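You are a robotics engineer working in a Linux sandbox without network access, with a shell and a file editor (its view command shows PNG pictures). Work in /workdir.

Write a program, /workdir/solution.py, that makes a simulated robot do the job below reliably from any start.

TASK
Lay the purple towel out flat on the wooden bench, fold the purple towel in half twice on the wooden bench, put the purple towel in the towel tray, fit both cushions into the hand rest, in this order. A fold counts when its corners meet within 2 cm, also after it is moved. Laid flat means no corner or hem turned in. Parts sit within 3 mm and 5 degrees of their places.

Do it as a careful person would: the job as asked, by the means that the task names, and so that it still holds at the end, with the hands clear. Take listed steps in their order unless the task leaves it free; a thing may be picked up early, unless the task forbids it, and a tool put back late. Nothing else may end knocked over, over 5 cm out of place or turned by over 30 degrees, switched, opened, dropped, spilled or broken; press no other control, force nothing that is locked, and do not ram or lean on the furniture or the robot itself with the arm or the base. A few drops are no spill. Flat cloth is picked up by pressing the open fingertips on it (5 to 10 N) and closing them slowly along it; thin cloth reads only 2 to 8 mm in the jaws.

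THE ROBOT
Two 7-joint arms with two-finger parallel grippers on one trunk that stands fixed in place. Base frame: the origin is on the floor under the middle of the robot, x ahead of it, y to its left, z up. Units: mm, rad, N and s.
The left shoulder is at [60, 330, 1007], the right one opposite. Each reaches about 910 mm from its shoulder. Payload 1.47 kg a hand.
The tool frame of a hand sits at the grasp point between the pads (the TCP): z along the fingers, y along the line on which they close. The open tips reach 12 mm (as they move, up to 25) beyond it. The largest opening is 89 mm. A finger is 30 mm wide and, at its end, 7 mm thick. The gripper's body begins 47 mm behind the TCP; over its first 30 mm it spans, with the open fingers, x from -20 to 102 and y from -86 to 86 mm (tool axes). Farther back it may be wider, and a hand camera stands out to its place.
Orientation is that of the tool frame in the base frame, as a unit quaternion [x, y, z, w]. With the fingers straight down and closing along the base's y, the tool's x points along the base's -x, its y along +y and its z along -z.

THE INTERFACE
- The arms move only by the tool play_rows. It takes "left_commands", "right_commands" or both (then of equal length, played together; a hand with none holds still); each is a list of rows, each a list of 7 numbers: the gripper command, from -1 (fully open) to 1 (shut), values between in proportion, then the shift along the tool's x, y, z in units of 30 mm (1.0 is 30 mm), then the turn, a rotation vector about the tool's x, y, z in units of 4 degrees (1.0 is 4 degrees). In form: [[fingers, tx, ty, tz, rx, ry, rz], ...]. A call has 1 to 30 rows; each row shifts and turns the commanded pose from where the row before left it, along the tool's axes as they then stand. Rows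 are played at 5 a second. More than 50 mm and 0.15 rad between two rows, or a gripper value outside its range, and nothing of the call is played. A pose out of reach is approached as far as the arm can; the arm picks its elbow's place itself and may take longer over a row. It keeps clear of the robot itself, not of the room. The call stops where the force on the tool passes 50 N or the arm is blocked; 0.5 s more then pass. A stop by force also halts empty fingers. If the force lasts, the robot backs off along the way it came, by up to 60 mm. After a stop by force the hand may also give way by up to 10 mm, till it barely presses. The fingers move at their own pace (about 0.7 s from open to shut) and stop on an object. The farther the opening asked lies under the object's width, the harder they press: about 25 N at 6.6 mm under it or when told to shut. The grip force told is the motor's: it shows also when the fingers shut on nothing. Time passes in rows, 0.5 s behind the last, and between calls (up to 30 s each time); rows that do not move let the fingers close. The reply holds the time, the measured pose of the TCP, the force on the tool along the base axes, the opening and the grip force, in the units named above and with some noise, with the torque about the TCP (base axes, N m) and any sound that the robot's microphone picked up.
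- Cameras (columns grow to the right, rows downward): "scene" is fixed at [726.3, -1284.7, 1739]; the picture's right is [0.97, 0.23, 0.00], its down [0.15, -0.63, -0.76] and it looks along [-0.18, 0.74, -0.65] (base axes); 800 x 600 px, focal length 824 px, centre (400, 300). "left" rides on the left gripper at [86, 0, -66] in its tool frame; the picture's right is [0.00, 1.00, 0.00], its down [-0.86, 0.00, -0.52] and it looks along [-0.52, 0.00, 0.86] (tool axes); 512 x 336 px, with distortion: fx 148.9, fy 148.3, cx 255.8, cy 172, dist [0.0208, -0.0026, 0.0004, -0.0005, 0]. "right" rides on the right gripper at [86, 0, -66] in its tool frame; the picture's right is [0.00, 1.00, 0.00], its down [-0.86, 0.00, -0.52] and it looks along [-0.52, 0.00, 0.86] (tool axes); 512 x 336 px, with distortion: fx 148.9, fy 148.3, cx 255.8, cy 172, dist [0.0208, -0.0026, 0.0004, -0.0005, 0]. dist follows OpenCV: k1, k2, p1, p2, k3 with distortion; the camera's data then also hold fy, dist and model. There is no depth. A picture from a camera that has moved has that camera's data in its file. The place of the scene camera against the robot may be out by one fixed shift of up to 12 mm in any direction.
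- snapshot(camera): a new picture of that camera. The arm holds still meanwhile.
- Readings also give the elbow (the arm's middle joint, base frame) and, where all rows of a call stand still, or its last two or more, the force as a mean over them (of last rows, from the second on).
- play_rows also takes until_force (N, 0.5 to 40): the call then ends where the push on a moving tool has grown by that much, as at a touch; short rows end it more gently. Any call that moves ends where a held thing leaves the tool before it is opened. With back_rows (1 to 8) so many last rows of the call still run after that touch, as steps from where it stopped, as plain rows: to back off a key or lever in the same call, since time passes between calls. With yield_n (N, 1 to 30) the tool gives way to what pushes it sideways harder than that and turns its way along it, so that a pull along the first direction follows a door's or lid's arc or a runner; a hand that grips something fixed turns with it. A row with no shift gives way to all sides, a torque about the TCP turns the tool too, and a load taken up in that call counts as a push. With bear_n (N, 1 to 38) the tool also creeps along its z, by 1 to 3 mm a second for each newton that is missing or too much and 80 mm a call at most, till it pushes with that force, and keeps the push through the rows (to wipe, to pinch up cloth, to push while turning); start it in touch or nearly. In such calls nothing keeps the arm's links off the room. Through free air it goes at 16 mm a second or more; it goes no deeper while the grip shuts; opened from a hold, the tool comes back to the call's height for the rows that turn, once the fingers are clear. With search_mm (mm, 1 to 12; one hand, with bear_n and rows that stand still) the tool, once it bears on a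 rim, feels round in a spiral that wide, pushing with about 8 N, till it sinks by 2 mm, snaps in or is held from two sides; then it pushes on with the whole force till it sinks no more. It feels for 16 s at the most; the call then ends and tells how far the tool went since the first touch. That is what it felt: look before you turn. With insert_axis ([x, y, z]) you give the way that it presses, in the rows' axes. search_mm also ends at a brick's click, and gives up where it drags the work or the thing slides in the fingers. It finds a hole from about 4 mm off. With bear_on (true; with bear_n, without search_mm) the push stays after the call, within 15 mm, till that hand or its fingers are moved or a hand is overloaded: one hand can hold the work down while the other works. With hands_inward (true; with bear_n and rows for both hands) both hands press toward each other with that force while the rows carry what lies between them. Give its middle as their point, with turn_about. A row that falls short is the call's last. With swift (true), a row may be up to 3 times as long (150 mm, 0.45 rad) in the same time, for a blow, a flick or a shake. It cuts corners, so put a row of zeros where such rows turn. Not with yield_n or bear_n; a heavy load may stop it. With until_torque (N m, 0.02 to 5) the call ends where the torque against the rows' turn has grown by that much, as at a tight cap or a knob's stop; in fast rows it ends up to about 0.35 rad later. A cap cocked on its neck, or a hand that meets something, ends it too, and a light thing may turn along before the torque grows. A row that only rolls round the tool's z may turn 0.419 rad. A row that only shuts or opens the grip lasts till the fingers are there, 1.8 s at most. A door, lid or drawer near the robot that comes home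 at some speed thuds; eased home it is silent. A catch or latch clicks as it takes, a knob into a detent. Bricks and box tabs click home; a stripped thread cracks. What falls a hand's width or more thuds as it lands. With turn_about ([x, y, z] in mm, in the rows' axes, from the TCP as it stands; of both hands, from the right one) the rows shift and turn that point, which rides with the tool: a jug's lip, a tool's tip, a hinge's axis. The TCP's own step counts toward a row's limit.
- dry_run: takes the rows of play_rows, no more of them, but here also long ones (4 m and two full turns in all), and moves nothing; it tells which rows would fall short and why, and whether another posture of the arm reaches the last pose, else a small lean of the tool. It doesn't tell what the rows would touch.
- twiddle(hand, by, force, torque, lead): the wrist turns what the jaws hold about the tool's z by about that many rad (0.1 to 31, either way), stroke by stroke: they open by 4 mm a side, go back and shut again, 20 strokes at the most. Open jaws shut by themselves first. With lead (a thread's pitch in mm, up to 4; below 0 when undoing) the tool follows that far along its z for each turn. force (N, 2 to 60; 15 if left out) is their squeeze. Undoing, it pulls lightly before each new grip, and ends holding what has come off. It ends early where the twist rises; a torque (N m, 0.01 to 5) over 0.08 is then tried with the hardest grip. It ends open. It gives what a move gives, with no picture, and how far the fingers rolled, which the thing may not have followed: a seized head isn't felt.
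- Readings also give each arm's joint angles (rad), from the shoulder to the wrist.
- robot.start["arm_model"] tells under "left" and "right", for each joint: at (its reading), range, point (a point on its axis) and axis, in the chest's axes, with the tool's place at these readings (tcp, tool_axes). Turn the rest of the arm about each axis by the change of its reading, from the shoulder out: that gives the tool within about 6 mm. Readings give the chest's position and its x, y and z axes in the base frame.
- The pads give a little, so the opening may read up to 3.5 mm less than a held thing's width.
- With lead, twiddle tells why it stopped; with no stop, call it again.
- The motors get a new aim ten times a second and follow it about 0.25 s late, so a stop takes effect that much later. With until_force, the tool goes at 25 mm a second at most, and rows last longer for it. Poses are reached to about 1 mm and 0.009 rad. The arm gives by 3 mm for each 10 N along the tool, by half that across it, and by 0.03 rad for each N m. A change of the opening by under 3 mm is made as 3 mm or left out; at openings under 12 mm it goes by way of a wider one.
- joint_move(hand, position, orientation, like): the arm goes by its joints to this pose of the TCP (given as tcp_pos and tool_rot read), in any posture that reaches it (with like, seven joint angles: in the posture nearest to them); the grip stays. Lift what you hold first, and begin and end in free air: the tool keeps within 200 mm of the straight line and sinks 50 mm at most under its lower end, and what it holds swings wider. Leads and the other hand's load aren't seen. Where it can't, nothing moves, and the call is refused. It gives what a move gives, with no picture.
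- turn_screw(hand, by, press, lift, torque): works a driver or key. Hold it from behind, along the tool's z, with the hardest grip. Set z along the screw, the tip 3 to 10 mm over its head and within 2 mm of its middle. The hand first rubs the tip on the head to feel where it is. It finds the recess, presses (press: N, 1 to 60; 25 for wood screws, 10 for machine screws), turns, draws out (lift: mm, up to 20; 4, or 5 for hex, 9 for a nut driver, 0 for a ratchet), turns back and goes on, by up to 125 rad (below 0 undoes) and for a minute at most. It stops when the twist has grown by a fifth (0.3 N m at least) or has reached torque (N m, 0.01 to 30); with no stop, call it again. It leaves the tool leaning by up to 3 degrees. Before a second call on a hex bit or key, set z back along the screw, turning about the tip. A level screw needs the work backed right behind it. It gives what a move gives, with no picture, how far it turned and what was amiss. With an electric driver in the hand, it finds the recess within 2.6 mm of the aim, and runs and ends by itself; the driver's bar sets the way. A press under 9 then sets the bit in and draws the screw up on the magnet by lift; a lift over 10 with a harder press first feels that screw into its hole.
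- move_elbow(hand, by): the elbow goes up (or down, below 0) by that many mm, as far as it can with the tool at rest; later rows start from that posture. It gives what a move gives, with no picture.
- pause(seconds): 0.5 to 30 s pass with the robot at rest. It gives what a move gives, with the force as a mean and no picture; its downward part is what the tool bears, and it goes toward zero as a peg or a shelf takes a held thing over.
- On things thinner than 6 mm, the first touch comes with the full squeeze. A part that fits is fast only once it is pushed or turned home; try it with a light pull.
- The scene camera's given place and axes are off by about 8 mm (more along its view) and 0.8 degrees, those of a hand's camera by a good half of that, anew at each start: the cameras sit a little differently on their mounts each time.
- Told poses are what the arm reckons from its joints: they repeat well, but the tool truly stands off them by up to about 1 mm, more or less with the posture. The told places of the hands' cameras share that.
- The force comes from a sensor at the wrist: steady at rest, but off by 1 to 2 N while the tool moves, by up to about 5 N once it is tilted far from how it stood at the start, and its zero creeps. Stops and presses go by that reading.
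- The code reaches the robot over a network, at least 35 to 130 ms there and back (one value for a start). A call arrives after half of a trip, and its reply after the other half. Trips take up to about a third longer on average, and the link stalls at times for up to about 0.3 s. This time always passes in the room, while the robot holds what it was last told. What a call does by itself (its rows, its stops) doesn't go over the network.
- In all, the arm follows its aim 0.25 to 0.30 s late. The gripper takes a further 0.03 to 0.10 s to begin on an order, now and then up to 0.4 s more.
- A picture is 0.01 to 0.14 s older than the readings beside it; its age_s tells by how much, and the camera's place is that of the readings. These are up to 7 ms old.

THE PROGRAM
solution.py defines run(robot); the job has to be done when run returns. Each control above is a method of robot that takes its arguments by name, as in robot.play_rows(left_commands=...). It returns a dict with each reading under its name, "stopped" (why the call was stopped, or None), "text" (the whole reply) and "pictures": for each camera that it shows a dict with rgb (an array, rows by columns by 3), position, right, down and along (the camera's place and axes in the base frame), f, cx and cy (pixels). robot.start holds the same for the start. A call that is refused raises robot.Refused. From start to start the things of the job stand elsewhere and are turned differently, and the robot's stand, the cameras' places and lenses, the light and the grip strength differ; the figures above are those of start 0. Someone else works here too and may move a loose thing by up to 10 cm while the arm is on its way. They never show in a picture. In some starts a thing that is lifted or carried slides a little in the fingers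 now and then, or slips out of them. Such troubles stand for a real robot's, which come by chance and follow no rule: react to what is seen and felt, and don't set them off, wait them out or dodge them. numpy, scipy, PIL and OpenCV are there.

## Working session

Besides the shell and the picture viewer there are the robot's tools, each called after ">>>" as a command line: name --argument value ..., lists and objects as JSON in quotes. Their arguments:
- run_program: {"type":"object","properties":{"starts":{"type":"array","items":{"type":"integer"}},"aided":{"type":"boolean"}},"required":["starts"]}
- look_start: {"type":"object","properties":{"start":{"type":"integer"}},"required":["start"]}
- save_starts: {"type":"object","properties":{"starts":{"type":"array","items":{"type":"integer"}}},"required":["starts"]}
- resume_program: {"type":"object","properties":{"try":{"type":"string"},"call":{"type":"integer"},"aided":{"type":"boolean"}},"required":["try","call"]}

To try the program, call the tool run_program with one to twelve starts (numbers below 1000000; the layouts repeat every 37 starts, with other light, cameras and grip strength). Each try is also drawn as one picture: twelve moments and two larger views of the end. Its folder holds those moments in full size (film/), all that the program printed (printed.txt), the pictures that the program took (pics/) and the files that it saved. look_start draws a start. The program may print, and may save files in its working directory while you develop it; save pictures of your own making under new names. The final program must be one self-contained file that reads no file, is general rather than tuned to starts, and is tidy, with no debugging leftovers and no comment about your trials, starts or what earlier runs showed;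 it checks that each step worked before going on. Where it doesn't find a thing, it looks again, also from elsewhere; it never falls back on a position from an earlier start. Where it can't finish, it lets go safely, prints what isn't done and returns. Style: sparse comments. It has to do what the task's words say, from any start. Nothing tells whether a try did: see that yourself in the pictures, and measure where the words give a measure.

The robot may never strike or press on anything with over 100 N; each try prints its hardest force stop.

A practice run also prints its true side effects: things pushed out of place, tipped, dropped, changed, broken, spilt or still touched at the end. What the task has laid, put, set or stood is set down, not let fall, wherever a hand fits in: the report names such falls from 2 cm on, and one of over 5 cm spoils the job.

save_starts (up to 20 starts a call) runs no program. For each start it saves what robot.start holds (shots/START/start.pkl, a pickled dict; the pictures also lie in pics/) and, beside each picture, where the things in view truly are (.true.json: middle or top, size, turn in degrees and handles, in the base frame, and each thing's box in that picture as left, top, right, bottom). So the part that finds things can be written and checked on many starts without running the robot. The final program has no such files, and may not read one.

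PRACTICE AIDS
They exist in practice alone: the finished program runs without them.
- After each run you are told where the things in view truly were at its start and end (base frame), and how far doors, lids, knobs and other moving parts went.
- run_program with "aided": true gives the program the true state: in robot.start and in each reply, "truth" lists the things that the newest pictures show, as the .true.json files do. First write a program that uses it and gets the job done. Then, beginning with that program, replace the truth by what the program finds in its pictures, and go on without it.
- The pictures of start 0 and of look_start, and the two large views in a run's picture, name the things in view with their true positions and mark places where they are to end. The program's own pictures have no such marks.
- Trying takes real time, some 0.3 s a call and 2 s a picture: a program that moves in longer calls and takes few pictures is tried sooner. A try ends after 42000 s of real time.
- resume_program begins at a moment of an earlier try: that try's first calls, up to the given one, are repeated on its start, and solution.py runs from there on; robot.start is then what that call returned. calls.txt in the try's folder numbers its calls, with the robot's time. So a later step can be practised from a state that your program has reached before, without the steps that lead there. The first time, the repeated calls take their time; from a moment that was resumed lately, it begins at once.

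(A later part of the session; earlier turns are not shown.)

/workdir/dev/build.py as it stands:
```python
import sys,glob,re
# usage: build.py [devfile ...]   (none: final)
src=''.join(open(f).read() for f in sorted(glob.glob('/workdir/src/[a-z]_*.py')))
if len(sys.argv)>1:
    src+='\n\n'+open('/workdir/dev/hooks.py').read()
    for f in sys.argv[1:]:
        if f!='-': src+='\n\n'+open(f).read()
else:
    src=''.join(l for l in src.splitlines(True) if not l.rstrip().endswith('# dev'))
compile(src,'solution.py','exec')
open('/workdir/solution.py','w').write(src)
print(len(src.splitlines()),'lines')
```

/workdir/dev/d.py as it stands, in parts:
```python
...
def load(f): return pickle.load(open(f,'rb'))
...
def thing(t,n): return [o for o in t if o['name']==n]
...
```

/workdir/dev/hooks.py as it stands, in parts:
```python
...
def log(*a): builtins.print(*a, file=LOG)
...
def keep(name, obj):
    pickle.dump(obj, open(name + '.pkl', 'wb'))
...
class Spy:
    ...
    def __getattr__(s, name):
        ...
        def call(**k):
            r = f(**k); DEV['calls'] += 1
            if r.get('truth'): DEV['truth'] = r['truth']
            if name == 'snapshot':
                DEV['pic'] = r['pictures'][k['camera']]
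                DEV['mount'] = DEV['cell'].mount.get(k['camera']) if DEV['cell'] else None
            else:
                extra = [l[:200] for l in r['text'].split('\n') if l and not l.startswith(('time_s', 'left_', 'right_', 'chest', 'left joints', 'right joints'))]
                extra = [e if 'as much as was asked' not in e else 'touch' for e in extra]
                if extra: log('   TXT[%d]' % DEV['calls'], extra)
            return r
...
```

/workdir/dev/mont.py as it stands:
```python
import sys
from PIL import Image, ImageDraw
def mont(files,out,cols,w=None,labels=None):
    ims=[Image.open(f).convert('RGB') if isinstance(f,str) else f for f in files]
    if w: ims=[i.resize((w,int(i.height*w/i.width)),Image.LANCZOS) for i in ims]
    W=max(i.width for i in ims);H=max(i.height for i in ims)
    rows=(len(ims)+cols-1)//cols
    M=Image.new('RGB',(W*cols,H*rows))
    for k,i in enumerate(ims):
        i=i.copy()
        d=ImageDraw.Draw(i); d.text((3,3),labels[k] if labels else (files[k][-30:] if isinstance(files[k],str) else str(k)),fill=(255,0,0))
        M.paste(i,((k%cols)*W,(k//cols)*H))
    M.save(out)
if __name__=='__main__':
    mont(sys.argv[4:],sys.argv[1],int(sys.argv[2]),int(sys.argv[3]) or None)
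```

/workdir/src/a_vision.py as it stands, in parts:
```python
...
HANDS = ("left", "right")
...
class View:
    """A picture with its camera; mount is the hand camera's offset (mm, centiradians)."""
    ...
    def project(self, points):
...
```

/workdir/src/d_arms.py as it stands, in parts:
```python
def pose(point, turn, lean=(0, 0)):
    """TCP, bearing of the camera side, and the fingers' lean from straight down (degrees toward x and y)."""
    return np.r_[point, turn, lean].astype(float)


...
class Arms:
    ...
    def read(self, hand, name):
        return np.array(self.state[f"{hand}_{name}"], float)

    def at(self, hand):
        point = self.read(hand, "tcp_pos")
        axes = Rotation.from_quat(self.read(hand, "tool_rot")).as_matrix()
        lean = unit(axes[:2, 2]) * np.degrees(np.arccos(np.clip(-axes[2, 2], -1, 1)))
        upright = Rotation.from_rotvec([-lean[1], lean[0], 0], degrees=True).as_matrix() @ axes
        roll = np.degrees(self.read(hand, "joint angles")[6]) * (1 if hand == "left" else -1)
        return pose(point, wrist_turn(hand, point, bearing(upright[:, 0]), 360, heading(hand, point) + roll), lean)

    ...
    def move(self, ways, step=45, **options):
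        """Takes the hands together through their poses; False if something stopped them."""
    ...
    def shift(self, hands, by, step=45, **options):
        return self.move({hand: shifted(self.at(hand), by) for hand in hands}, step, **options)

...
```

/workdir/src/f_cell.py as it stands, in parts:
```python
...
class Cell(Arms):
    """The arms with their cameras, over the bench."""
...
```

View /workdir/view/a.png

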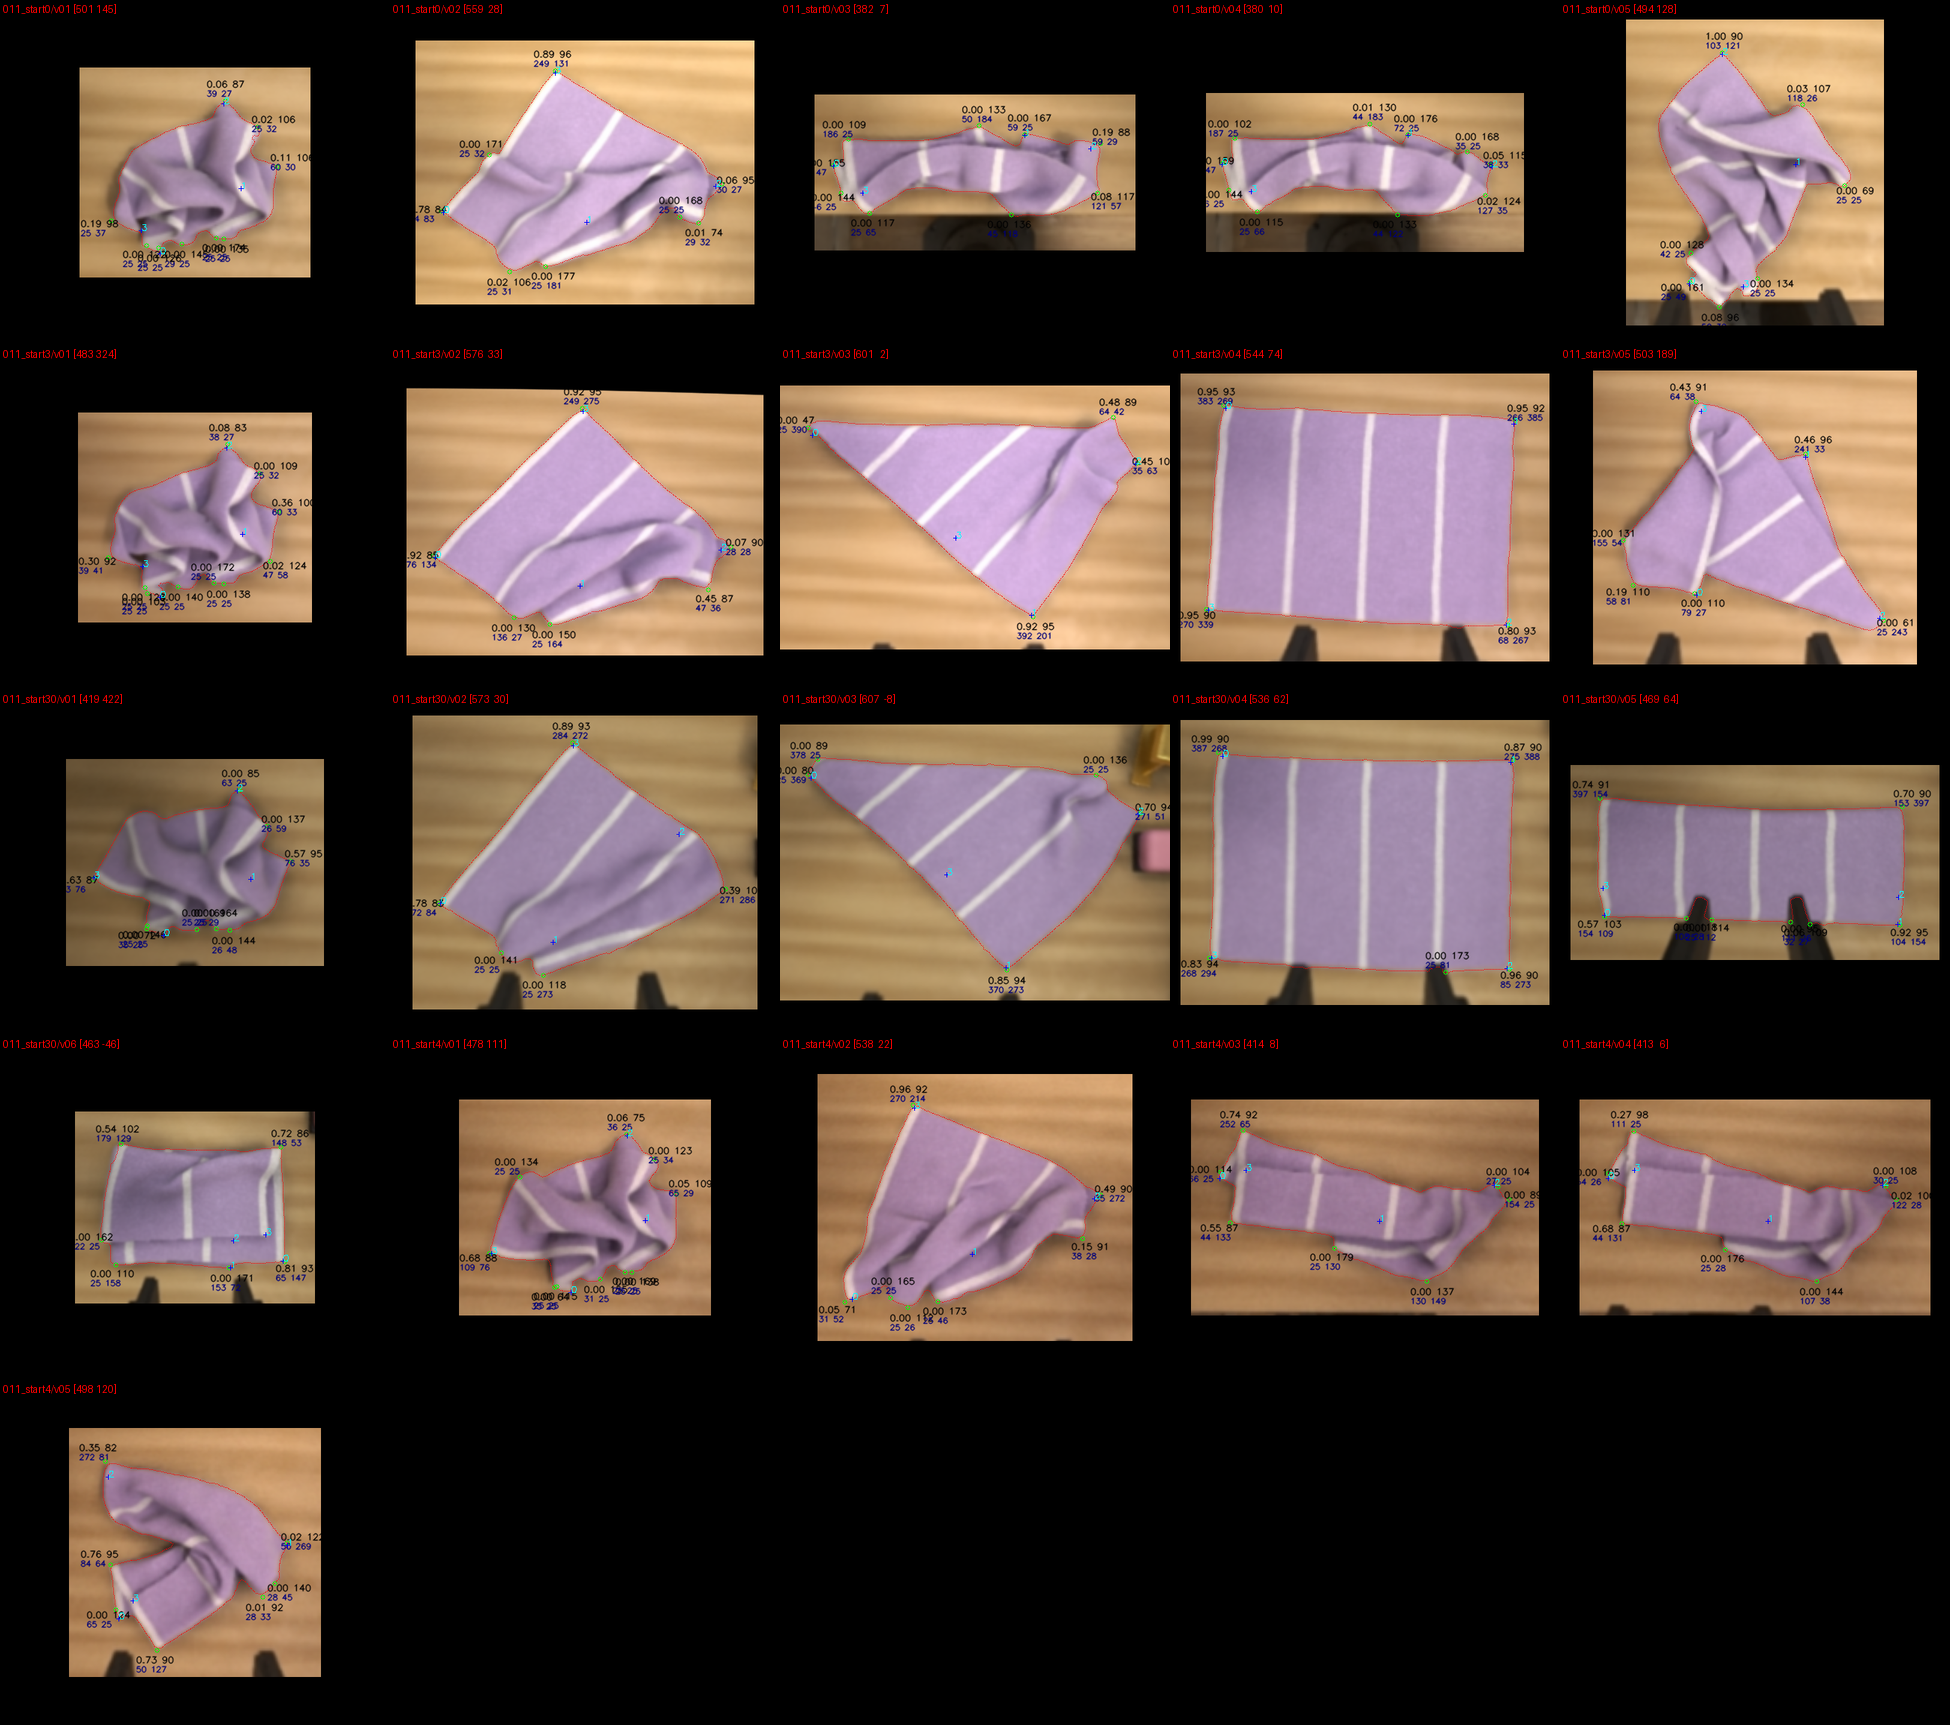

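```bash
cd /workdir && sed -n '/FLAT/,$p' runs/011_start30/log.txt | cut -c1-220| sed 's/np.float64//g; s/array//g'; ls runs/011_start4/film; cat runs/011_start4/calls.txt | sed -n 12,22p
```

```text
FLAT [[ 409.7  266.6]
 [ 395.5 -133.4]
 [ 674.  -138.3]
 [ 683.6  255.2]]
fold1 {'left': (([673.1, 235.7]), (87.62407370935875)), 'right': (([ 664.5, -118.1]), (-91.00845576413002))}
[35] press t=87.4 wall=726 l [673.8 236.7 767.3  87.6   0.    0.3] F[-0.3  0.2  2.8] w50.9 g0 r [ 665.  -117.1  766.9  -91.1    0.2    0.2] F[ 0.1 -0.1  2. ] w51.2 g0
       T [[679, 249, 752], [671, -135, 746], [396, -130, 744], [410, 264, 743]] open 1.00 top 752
[36] shut t=88.7 wall=739 l [674.2 235.  769.5  87.6   0.1   0.1] F[-0.7 -0.6  5.9] w4.0 g24 r [ 665.7 -116.2  768.7  -91.     0.2    0.4] F[-2.1  0.1  6.1] w5.1 g24
       T [[674, 236, 758], [666, -131, 742], [421, -132, 744], [432, 264, 743]] open 0.95 top 758
[37] mid t=90.9 wall=765 l [555.4 241.4 854.3  87.6  -0.1   0.2] F[-0.1 -2.2 -0.1] w4.0 g24 r [ 543.8 -116.4  854.4  -91.    -0.1   -0.2] F[ 0.2  2.6 -0.3] w5.1 g24
       T [[556, 242, 843], [544, -132, 828], [421, -132, 744], [432, 264, 743]] open 0.57 top 843
[40] down t=93.3 wall=800 l [439.  245.  779.   87.5  -0.   -0.2] F[-1.3 -2.2  2.7] w4.0 g24 r [ 426.8 -113.4  779.1  -91.    -0.1   -0.2] F[-0.2  2.2  0.5] w5.1 g24
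       T [[439, 245, 768], [427, -129, 753], [424, -132, 743], [438, 263, 742]] open 0.44 top 768
[44] released t=96.7 wall=834 l [438.6 246.  846.9  87.5  -0.   -0.3] F[ 0.  -0.2  0. ] w40.0 g0 r [ 427.4 -114.2  848.4  -91.    -0.1   -0.2] F[ 0.1 -0.1 -0.2] w40.0 g0
       T [[399, 260, 743], [387, -131, 746], [423, -132, 743], [435, 262, 743]] open 0.55 top 756
[46] look v05 area 0.55 [([385, -134], 0.92), ([543, -137], 0.7), ([555, 266], 0.74), ([396, 259], 0.57), ([394, 151], 0.0), ([393, 117], 0.0), ([390, 12], 0.0), ([387, -14], 0.06)]
       T [[399, 260, 743], [387, -131, 746], [423, -132, 743], [435, 262, 743]] open 0.55 top 756
strip [[ 399.5  260.1]
 [ 387.7 -132.6]
 [ 540.2 -134.7]
 [ 553.3  263.1]]
[48] press t=105.1 wall=872 l [477.3 237.2 762.2  -2.4   0.4  -0.7] F[-1.9 -2.2  8.2] w72.0 g4
       T [[399, 260, 743], [387, -131, 746], [422, -132, 743], [436, 262, 743]] open 0.55 top 756
[49] shut t=107.8 wall=907 l [482.  239.7 770.6  -1.9   0.8  -0.4] F[ 0.7  0.9 17.5] w11.5 g23
       T [[426, 282, 757], [384, -96, 746], [419, -99, 743], [445, 252, 748]] open 0.51 top 771
[50] mid2 t=110.4 wall=936 l [465.2  69.1 896.1  -1.9  -0.6   0.4] F[-0.1  0.  -0.3] w10.4 g20
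       T [[400, 106, 879], [384, -96, 746], [419, -99, 743], [429, 81, 873]] open 0.32 top 895
[53] down2 t=113.2 wall=970 l [465.5 -98.1 792.2  -1.9  -0.2  -0.1] F[-0.4 -0.3  0.6] w10.4 g20
       T [[399, -64, 773], [384, -95, 747], [419, -98, 743], [429, -87, 769]] open 0.25 top 793
[56] released t=115.8 wall=998 l [465.6 -97.9 862.5  -1.9  -0.1  -0.2] F[-0.1  0.3 -0.1] w44.5 g0
       T [[392, -164, 744], [383, -94, 745], [419, -98, 743], [427, -141, 752]] open 0.32 top 780
[60] look v06 area 0.33 [([390, -165], 0.81), ([544, -161], 0.72), ([548, 52], 0.54), ([420, 78], 0.0), ([386, 58], 0.0), ([383, -92], 0.0)]
       T [[392, -164, 744], [383, -94, 745], [419, -98, 743], [427, -141, 752]] open 0.32 top 780
[61] end t=119.4 wall=1013 l [404.7 -51.5 909.3   0.2  18.1   0. ] F[-0.1  0.2 -0.2] w44.5 g0
       T [[392, -164, 744], [383, -94, 745], [419, -98, 743], [427, -141, 752]] open 0.32 top 780
00_0s.png
01_7s.png
02_21s.png
03_26s.png
04_34s.png
05_40s.png
06_54s.png
07_60s.png
08_68s.png
09_75s.png
10_91s.png
11_93s.png
12 29.5 s snapshot
13 33.9 s play_rows
14 35.3 s play_rows
15 37.0 s play_rows
16 40.2 s play_rows
17 41.3 s play_rows
18 43.0 s play_rows
19 44.2 s play_rows
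20 45.3 s play_rows
21 48.5 s play_rows
22 48.6 s snapshot
```

View /workdir/runs/011_start4/film.png

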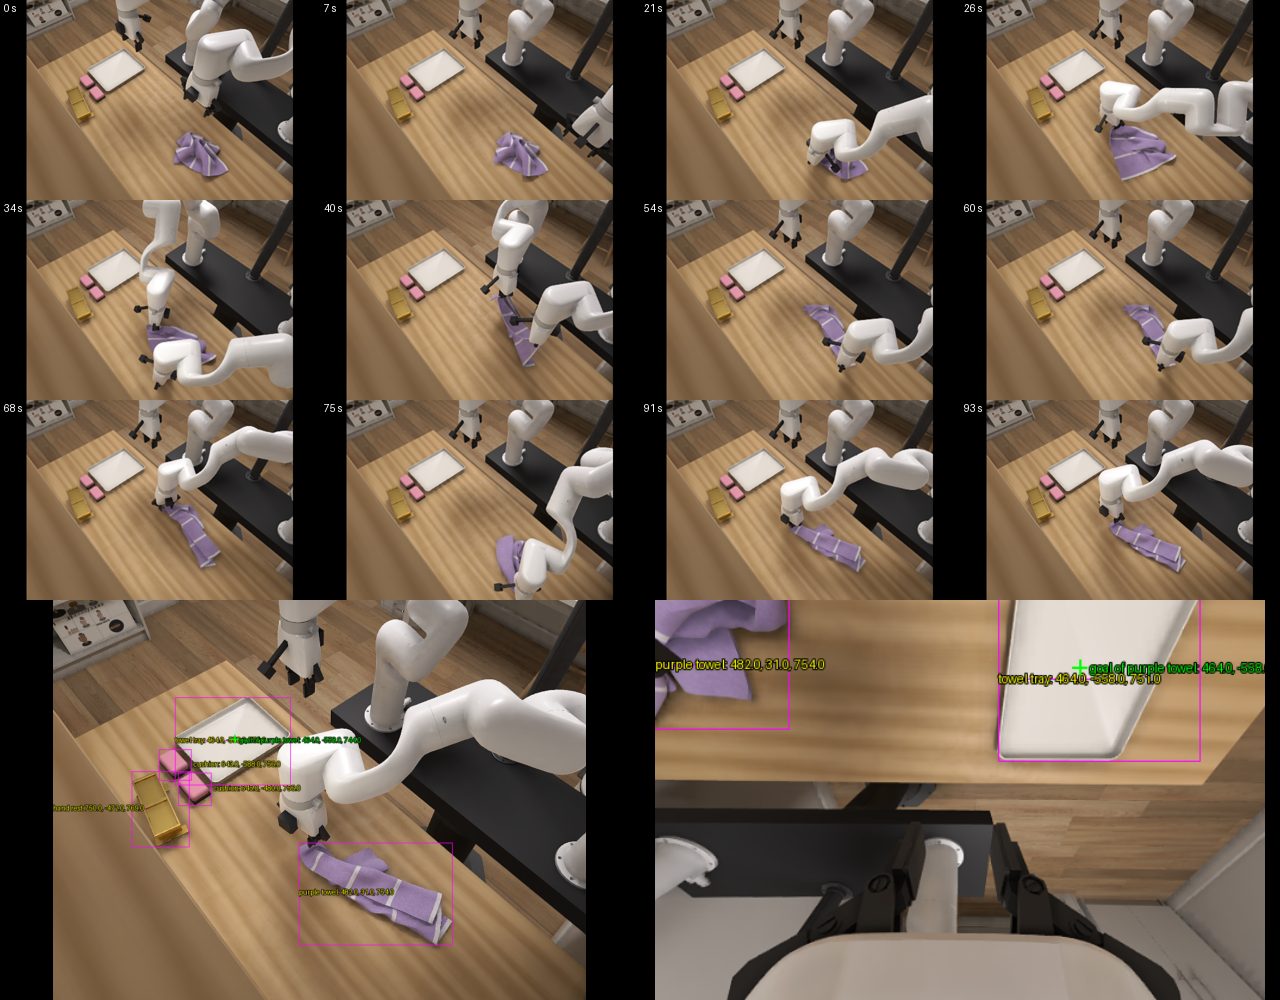

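```bash
cd /workdir && cat > dev/e4.py <<'EOF'
def run(robot):
    cell = Cell(robot)
    rec=[]
    def put(tag):
        rec.append((tag,{k:v for k,v in cell.state.items() if k not in('pictures','truth','text')}))
        log(tag,cell.state['time_s'],cell.at('left'),'elbow',cell.read('left','elbow'),np.degrees(cell.read('left','joint angles')), '| R', cell.at('right'),cell.read('right','elbow'),np.degrees(cell.read('right','joint angles')))
    def go(p,turn,n=1,lean=(0,0)):
        a={h:cell.at(h) for h in HANDS}
        g={'left':pose(p,turn,lean),'right':pose([p[0],-p[1]-200,p[2]],-turn,(lean[0],-lean[1]))}
        for k in np.arange(1,n+1)/n:
            cell.move({h:a[h]+(g[h]-a[h])*k for h in HANDS}); put('go')
    put('start')
    go([450,200,1050],0,6)
    go([450,200,1050],90,3)
    go([450,200,1050],-90,6)
    go([450,200,1050],0,3)
    for _ in range(3): cell.shift(HANDS,[0,0,0]); put('still')
    go([660,60,900],-70,3)
    go([340,240,1060],-60,4)
    go([660,240,900],-45,4)
    cell.state=cell.robot.move_elbow(hand='left',by=200); put('elbow up')
    cell.state=cell.robot.move_elbow(hand='right',by=200); put('elbow up')
    go([340,240,1060],-60,4)
    cell.state=cell.robot.move_elbow(hand='left',by=200); put('elbow up')
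    cell.state=cell.robot.move_elbow(hand='right',by=200); put('elbow up')
    go([550,200,900],-170,4)
    go([340,240,1060],-80,4)
    go([660,240,900],-45,4)
    go([500,50,1000],0,3,(18,0))
    keep('rec',(rec,robot.start['arm_model']))
EOF
python3 dev/build.py dev/e4.py
```

```text
696 lines
```

>>> run_program --starts '[30]'

```text
start 30: the program ran to its end; ended at 84 s after 55 calls; force stops 0; side effects: none; picture: runs/012_start30/film.png
truly, at the start (base frame, mm): purple towel middle [411.0, 406.0, 762.0], its own corners [[328.0, 467.0, 743.0], [403.0, 351.0, 743.0], [521.0, 369.0, 745.0], [405.0, 560.0, 744.0]], 29% lying open; wooden bench top [630.0, 5.0, 740.0], turned 90.0 degrees; mani tray top [398.0, -371.0, 744.0], turned -93.0 degrees; hand rest middle [704.0, -290.0, 769.0], turned 78.0 degrees; cushion middle [588.0, -241.0, 756.0], turned -91.0 degrees; cushion middle [588.0, -423.0, 756.0], turned -89.0 degrees; towel tray middle [398.0, -371.0, 751.0], turned -93.0 degrees
truly, at the end (base frame, mm): purple towel middle [411.0, 406.0, 762.0], its own corners [[328.0, 467.0, 743.0], [403.0, 351.0, 743.0], [521.0, 369.0, 745.0], [405.0, 560.0, 744.0]], 29% lying open; wooden bench top [630.0, 5.0, 740.0], turned 90.0 degrees; mani tray top [398.0, -371.0, 744.0], turned -93.0 degrees; hand rest middle [704.0, -290.0, 769.0], turned 78.0 degrees; cushion middle [588.0, -241.0, 756.0], turned -91.0 degrees; cushion middle [588.0, -423.0, 756.0], turned -89.0 degrees; towel tray middle [398.0, -371.0, 751.0], turned -93.0 degrees
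```

```bash
cd /workdir; cut -d'|' -f1 runs/012_start30/log.txt | cut -c1-200
```

```text
mount {'left': array([ 3. , -1.8, -7.6, -0. , -0.4,  0.6]), 'right': array([-3.2, -0.4,  1.7,  0.3, -0.2, -0.7])}
start 0.0 [ 474.   238.7 1015.  -180.1   -0.    -0.1] elbow [  64.1  351.8 1304. ] [  36.7  -11.2  -22.4  120.    -4.4   70.4 -163.9] 
go 2.0 [ 469.9  232.2 1020.9 -150.     0.    -0.1] elbow [  61.   350.1 1304. ] [  34.   -11.6  -18.9  119.6   -3.9   71.3 -133.3] 
go 3.7 [ 465.8  226.1 1027.3 -119.9    0.1   -0.1] elbow [  57.9  347.8 1304. ] [  31.2  -12.   -15.4  119.3   -3.3   72.3 -102.7] 
go 5.1 [ 462.2  218.9 1032.   -90.1    0.     0. ] elbow [  55.   345.  1304.2] [ 28.5 -12.1 -11.9 118.8  -2.6  73.2 -72.4] 
go 6.7 [ 458.2  213.1 1039.3  -60.1    0.    -0. ] elbow [  52.   342.9 1303.9] [ 25.8 -12.5  -8.5 118.1  -1.9  74.3 -42.1] 
go 8.4 [ 453.9  206.3 1043.7  -29.9   -0.    -0.1] elbow [  48.9  340.  1304. ] [ 22.9 -12.8  -5.  117.8  -1.1  75.1 -11.5] 
go 10.0 [ 449.5  199.9 1050.5   -0.2   -0.    -0.1] elbow [  44.9  336.9 1303.9] [ 20.1 -13.3  -1.5 117.2  -0.2  76.1  18.5] 
go 11.6 [ 449.7  199.9 1050.4   30.    -0.1   -0.1] elbow [  43.9  334.1 1303.9] [ 16.8 -13.3   1.4 117.2   0.5  76.1  48.1] 
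go 13.3 [ 449.4  199.8 1050.4   60.    -0.1    0.2] elbow [  43.   330.1 1304. ] [ 13.6 -13.2   4.4 117.    0.9  76.3  77.6] 
go 14.9 [ 450.5  200.2 1049.6   89.8    0.2    0.2] elbow [  42.   327.  1304.2] [ 10.3 -13.4   7.3 117.3   1.5  75.9 106.9] 
go 16.5 [ 450.4  200.  1049.9   59.6    0.3    0. ] elbow [  42.   329.9 1304. ] [ 13.1 -13.4   4.8 117.4   1.   75.8  77.2] 
go 18.0 [ 450.4  200.3 1049.4   30.1   -0.2    0.2] elbow [  45.  332. 1304.] [ 15.8 -13.    2.4 117.    0.5  76.2  48. ] 
go 19.6 [ 450.3  200.2 1050.3   -0.5    0.5    0.1] elbow [  43.1  336.  1304.1] [ 18.5 -13.5   0.  117.5  -0.2  75.6  18.2] 
go 21.2 [ 449.9  200.1 1049.9  -29.7   -0.1   -0.3] elbow [  46.7  342.1 1304.1] [ 24.6 -13.3  -5.7 117.2  -0.9  76.  -10.5] 
go 22.9 [ 450.2  200.2 1049.7  -60.1   -0.1    0.1] elbow [  47.9  343.9 1304.1] [ 27.3 -13.3  -7.9 117.2  -1.9  76.1 -40.1] 
go 24.5 [ 449.9  200.4 1050.7  -90.2   -0.1    0.1] elbow [  49.2  347.1 1304. ] [ 29.9 -13.5 -10.2 117.1  -2.5  76.2 -69.5] 
go 26.1 [ 449.8  200.5 1050.7  -59.7   -0.1    0.1] elbow [  48.1  343.  1304.1] [ 26.5 -13.3  -7.2 117.   -1.8  76.3 -39.9] 
go 27.6 [ 450.1  199.9 1049.6  -30.3   -0.1    0. ] elbow [  46.9  340.1 1304. ] [ 23.2 -13.2  -4.3 117.2  -1.   76.1 -10.9] 
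go 29.2 [ 450.6  200.1 1050.     0.     0.1    0. ] elbow [  45.  337. 1304.] [ 19.9 -13.3  -1.3 117.3  -0.4  75.9  18.7] 
still 30.1 [ 450.5  199.9 1049.9    0.     0.1    0. ] elbow [  45.  337. 1304.] [ 19.9 -13.2  -1.3 117.2  -0.4  75.9  18.7] 
still 30.9 [ 450.5  199.9 1050.     0.     0.1    0. ] elbow [  45.  337. 1304.] [ 19.9 -13.2  -1.3 117.2  -0.4  75.9  18.7] 
still 31.7 [ 450.5  199.9 1049.9    0.     0.1    0. ] elbow [  45.  337. 1304.] [ 19.9 -13.2  -1.3 117.2  -0.4  75.9  18.7] 
go 33.3 [ 519.6  153.  1000.1  -23.2    0.2    0.2] elbow [ 124.1  305.  1297. ] [ 21.9   3.2  -0.8 107.8  -0.2  69.   -2. ] 
go 34.8 [590.5 106.9 950.6 -46.7   0.   -0.3] elbow [ 202.9  272.9 1262.1] [ 21.1  21.    2.   92.4  -0.5  66.5 -23.6] 
go 37.1 [659.9  59.8 900.6 -70.2   0.2   0.4] elbow [ 274.9  238.  1192. ] [ 22.6  41.5   2.8  68.5  -2.4  70.  -44.7] 
go 39.1 [580.2 104.5 939.4 -67.6  -0.1  -0.1] elbow [ 197.9  275.  1265. ] [ 20.8  19.8   3.1  95.9  -1.1  64.3 -43.3] 
go 40.5 [499.6 150.  980.4 -65.    0.3   0.2] elbow [ 110.  309. 1300.] [ 19.6   0.4   2.8 114.3  -0.4  65.1 -42.4] 
go 41.7 [ 420.6  195.7 1020.3  -62.7    0.     0.3] elbow [  21.1  341.  1302. ] [ 18.5 -17.9   1.8 126.4   0.4  71.6 -42.5] 
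go 43.0 [ 340.1  239.8 1059.9  -60.    -0.1    0.1] elbow [ -65.   368.9 1274. ] [ 17.4 -36.3   0.3 133.7   0.2  82.7 -42.3] 
go 44.8 [ 419.6  239.6 1021.2  -56.1   -0.1    0.1] elbow [   6.9  346.1 1300.2] [ 15.6 -20.8  -1.2 128.7  -0.5  72.2 -41.5] 
go 46.2 [500.  239.7 979.7 -52.7  -0.3   0.2] elbow [  91.   324.  1302.9] [ 14.2  -4.   -2.5 119.3  -0.3  65.1 -40.8] 
go 48.0 [580.  239.6 940.6 -48.8   0.3  -0.2] elbow [ 170.   308.  1283.1] [ 12.9  12.   -3.4 106.5   1.   61.2 -39.6] 
go 49.8 [660.8 240.6 899.5 -44.8  -0.1  -0.1] elbow [ 248.9  296.  1233.9] [ 11.3  30.1  -3.7  87.2   2.3  63.  -37.7] 
   TXT[33] ['left hand out of reach, approached as far as the arm can: row 1']
elbow up 50.7 [660.6 240.5 899.6 -44.8  -0.1  -0.1] elbow [ 248.9  296.  1233.9] [ 11.4  30.1  -3.7  87.2   2.3  63.  -37.7] 
   TXT[34] ['right hand out of reach, approached as far as the arm can: row 1']
elbow up 51.7 [660.6 240.5 899.6 -44.8  -0.1  -0.1] elbow [ 248.9  296.  1233.9] [ 11.4  30.1  -3.7  87.2   2.3  63.  -37.7] 
go 52.8 [580.4 240.1 939.7 -48.7   0.2  -0.2] elbow [ 172.1  308.  1282. ] [ 12.4  12.3  -2.9 106.3   0.9  61.2 -39.6] 
go 54.6 [500.7 240.1 979.4 -52.5  -0.3   0.3] elbow [  92.1  324.1 1302.9] [ 13.3  -3.9  -1.7 119.2  -0.3  65.1 -40.7] 
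go 56.0 [ 419.9  241.  1019.5  -56.1   -0.    -0.3] elbow [   7.   344.1 1299.8] [ 14.5 -20.8  -0.7 129.    0.1  71.8 -42.3] 
go 57.8 [ 340.5  239.5 1059.9  -60.1    0.    -0. ] elbow [ -64.1  370.9 1274.2] [ 18.3 -36.3  -0.3 133.7  -0.2  82.5 -42.1] 
   TXT[39] ['left hand out of reach, approached as far as the arm can: row 1']
elbow up 58.7 [ 340.5  239.5 1059.8  -60.1    0.    -0. ] elbow [ -64.1  370.9 1274.2] [ 18.3 -36.3  -0.3 133.7  -0.2  82.5 -42.1] 
   TXT[40] ['right hand out of reach, approached as far as the arm can: row 1']
elbow up 59.7 [ 340.5  239.5 1059.8  -60.1    0.    -0. ] elbow [ -64.1  370.9 1274.2] [ 18.3 -36.3  -0.3 133.7  -0.2  82.5 -42.1] 
go 61.9 [ 391.4  230.  1020.5  -87.6    0.2    0.1] elbow [ -12.1  368.1 1293. ] [ 24.1 -26.   -6.  132.9  -2.9  72.9 -68.1] 
go 63.4 [ 445.6  220.   979.5 -115.    -0.5    0.2] elbow [  49.   347.1 1304.2] [ 28.2 -13.4 -11.3 128.5  -2.9  65.2 -96.6] 
go 64.9 [ 498.1  209.4  940.  -142.6    0.1   -0.2] elbow [ 103.9  320.  1301.1] [  29.5   -1.4  -14.1  123.2   -0.2   58.  -127. ] 
go 66.6 [ 549.9  200.1  900.1 -169.9    0.2   -0.1] elbow [ 160.9  292.  1283.8] [  27.1   11.2  -12.9  114.9    3.1   54.  -157.2] 
go 68.2 [ 497.5  209.5  940.5 -147.4    0.2    0.1] elbow [ 103.8  320.  1301.1] [  28.8   -1.5  -13.3  123.2   -0.4   58.1 -131.6] 
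go 69.6 [ 444.7  220.   979.8 -125.    -0.    -0.2] elbow [  45.9  348.  1303.9] [  27.4  -13.9  -10.7  129.2   -2.8   64.6 -106.7] 
go 71.2 [ 392.3  230.3 1020.3 -102.8    0.2   -0.1] elbow [ -12.  368. 1293.] [ 24.1 -25.9  -6.1 132.9  -2.8  72.7 -83.4] 
go 72.7 [ 340.6  239.7 1059.7  -79.9    0.1    0.1] elbow [ -62.2  379.  1273.9] [ 21.  -36.3  -2.2 133.7  -1.4  82.6 -60.5] 
go 73.7 [ 420.6  239.7 1020.5  -71.2   -0.3    0.1] elbow [  11.2  350.1 1299.8] [ 18.4 -20.3  -3.8 128.3  -1.4  72.4 -55.9] 
go 74.9 [500.1 240.7 979.5 -62.3   0.1   0.1] elbow [  90.  326. 1303.] [ 16.5  -4.4  -4.9 119.8  -0.6  64.5 -50.4] 
go 76.7 [580.4 240.  940.5 -54.1   0.2   0.3] elbow [ 171.   304.9 1281.9] [ 15.1  12.3  -5.7 106.2   1.1  61.4 -45. ] 
go 78.7 [660.3 238.8 900.8 -44.7  -0.   -0.1] elbow [ 247.1  291.1 1235. ] [ 13.6  29.9  -6.3  87.5   3.7  62.8 -38.3] 
go 80.8 [606.9 177.5 932.5 -29.8   6.1  -0.2] elbow [ 183.8  285.1 1274. ] [ 22.7  16.2  -7.3 103.9   0.6  54.1 -14.5] 
go 82.2 [553.7 112.  967.8 -15.   12.   -0.1] elbow [ 131.9  293.  1292.9] [ 31.1   5.7  -5.7 113.3  -5.9  50.3  13.8] 
go 83.6 [500.4  51.  999.8  -0.   18.2   0.1] elbow [  95.9  303.8 1301.2] [ 37.1  -1.6  -1.  118.1 -14.2  49.5  44.1] 
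```

```bash
cd /workdir && python3 - <<'EOF'
exec(open('dev/d.py').read())
ims=[];labs=[]
for n in ('midl','midr','mid2','downl','downr','down2'):
    p,t,m=load(f'runs/011_start30/{n}.pkl')
    ims.append(Image.fromarray(p['rgb']).resize((640,420),Image.BICUBIC)); labs.append(n)
for n in ('mid2s','ends'):
    p,t,m=load(f'runs/011_start30/{n}.pkl')
    b=thing(t,'purple towel')[0]['box']; cx,cy=(b[0]+b[2])//2,(b[1]+b[3])//2
    ims.append(Image.fromarray(p['rgb']).crop((cx-107,cy-70,cx+107,cy+70)).resize((640,420),Image.BICUBIC)); labs.append(n)
p,t,m=load(f'runs/011_start30/v06.pkl'); ims.append(Image.fromarray(p['rgb'][60:270,96:416]).resize((640,420),Image.BICUBIC)); labs.append('v06')
mont(ims,'view/a.png',3,None,labs)
EOF
grep -A1 "look v04" runs/011_start3/log.txt | cut -c1-200
```

```text
[31] look v04 area 0.99 [([400, -118], 0.8), ([673, -128], 0.95), ([692, 259], 0.95), ([420, 282], 0.95)]
       T [[689, 257, 745], [668, -127, 745], [400, -117, 744], [420, 280, 743]] open 1.00 top 750Traceback (most recent call last):
  File "<stdin>", line 8, in <module>
KeyError: 'box'
```

View /workdir/view/a.png

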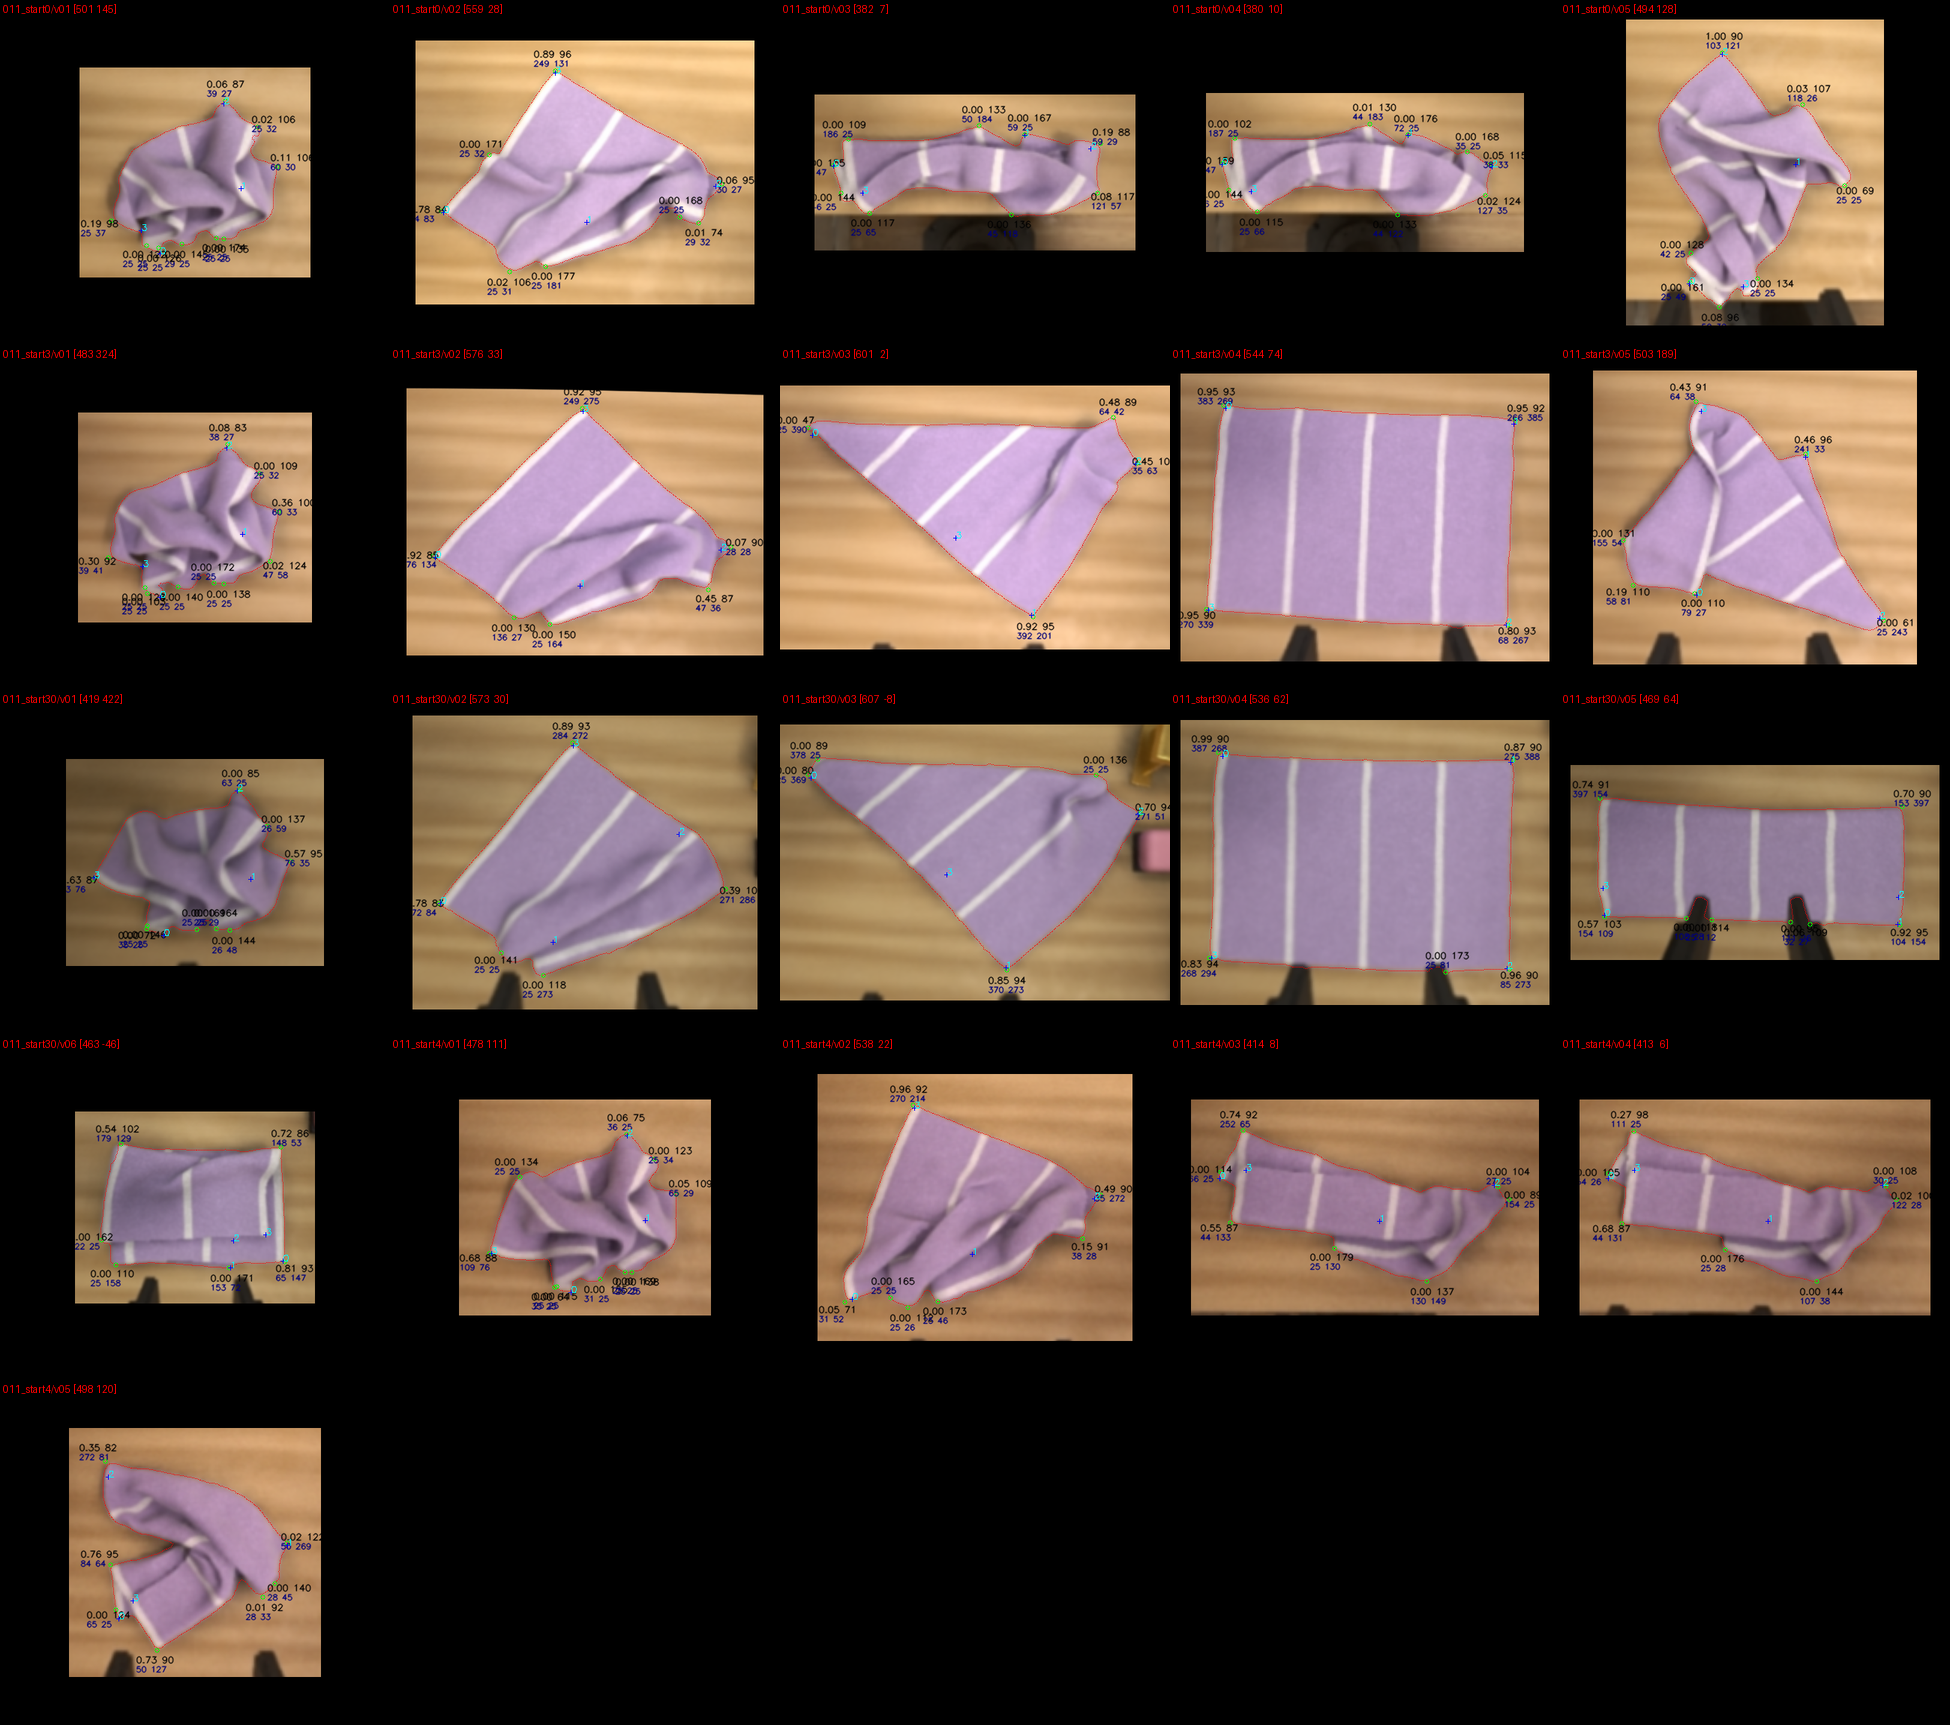

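```bash
cd /workdir && rm view/a.png; python3 - <<'EOF'
exec(open('dev/d.py').read())
ims=[];labs=[]
for n in ('midl','midr','mid2','downl','downr','down2'):
    p,t,m=load(f'runs/011_start30/{n}.pkl')
    ims.append(Image.fromarray(p['rgb'])); labs.append(n)
for n in ('mid2s','ends'):
    p,t,m=load(f'runs/011_start30/{n}.pkl')
    cx,cy=View(p).project(np.array(thing(t,'purple towel')[0]['centre'])).astype(int)
    ims.append(Image.fromarray(p['rgb']).crop((cx-107,cy-70,cx+107,cy+70)).resize((512,336),Image.BICUBIC)); labs.append(n)
p,t,m=load(f'runs/011_start30/v06.pkl'); ims.append(Image.fromarray(p['rgb'][60:270,96:416]).resize((512,336),Image.BICUBIC)); labs.append('v06')
mont(ims,'view/a.png',3,None,labs)
EOF
```

```text
(no output)
```

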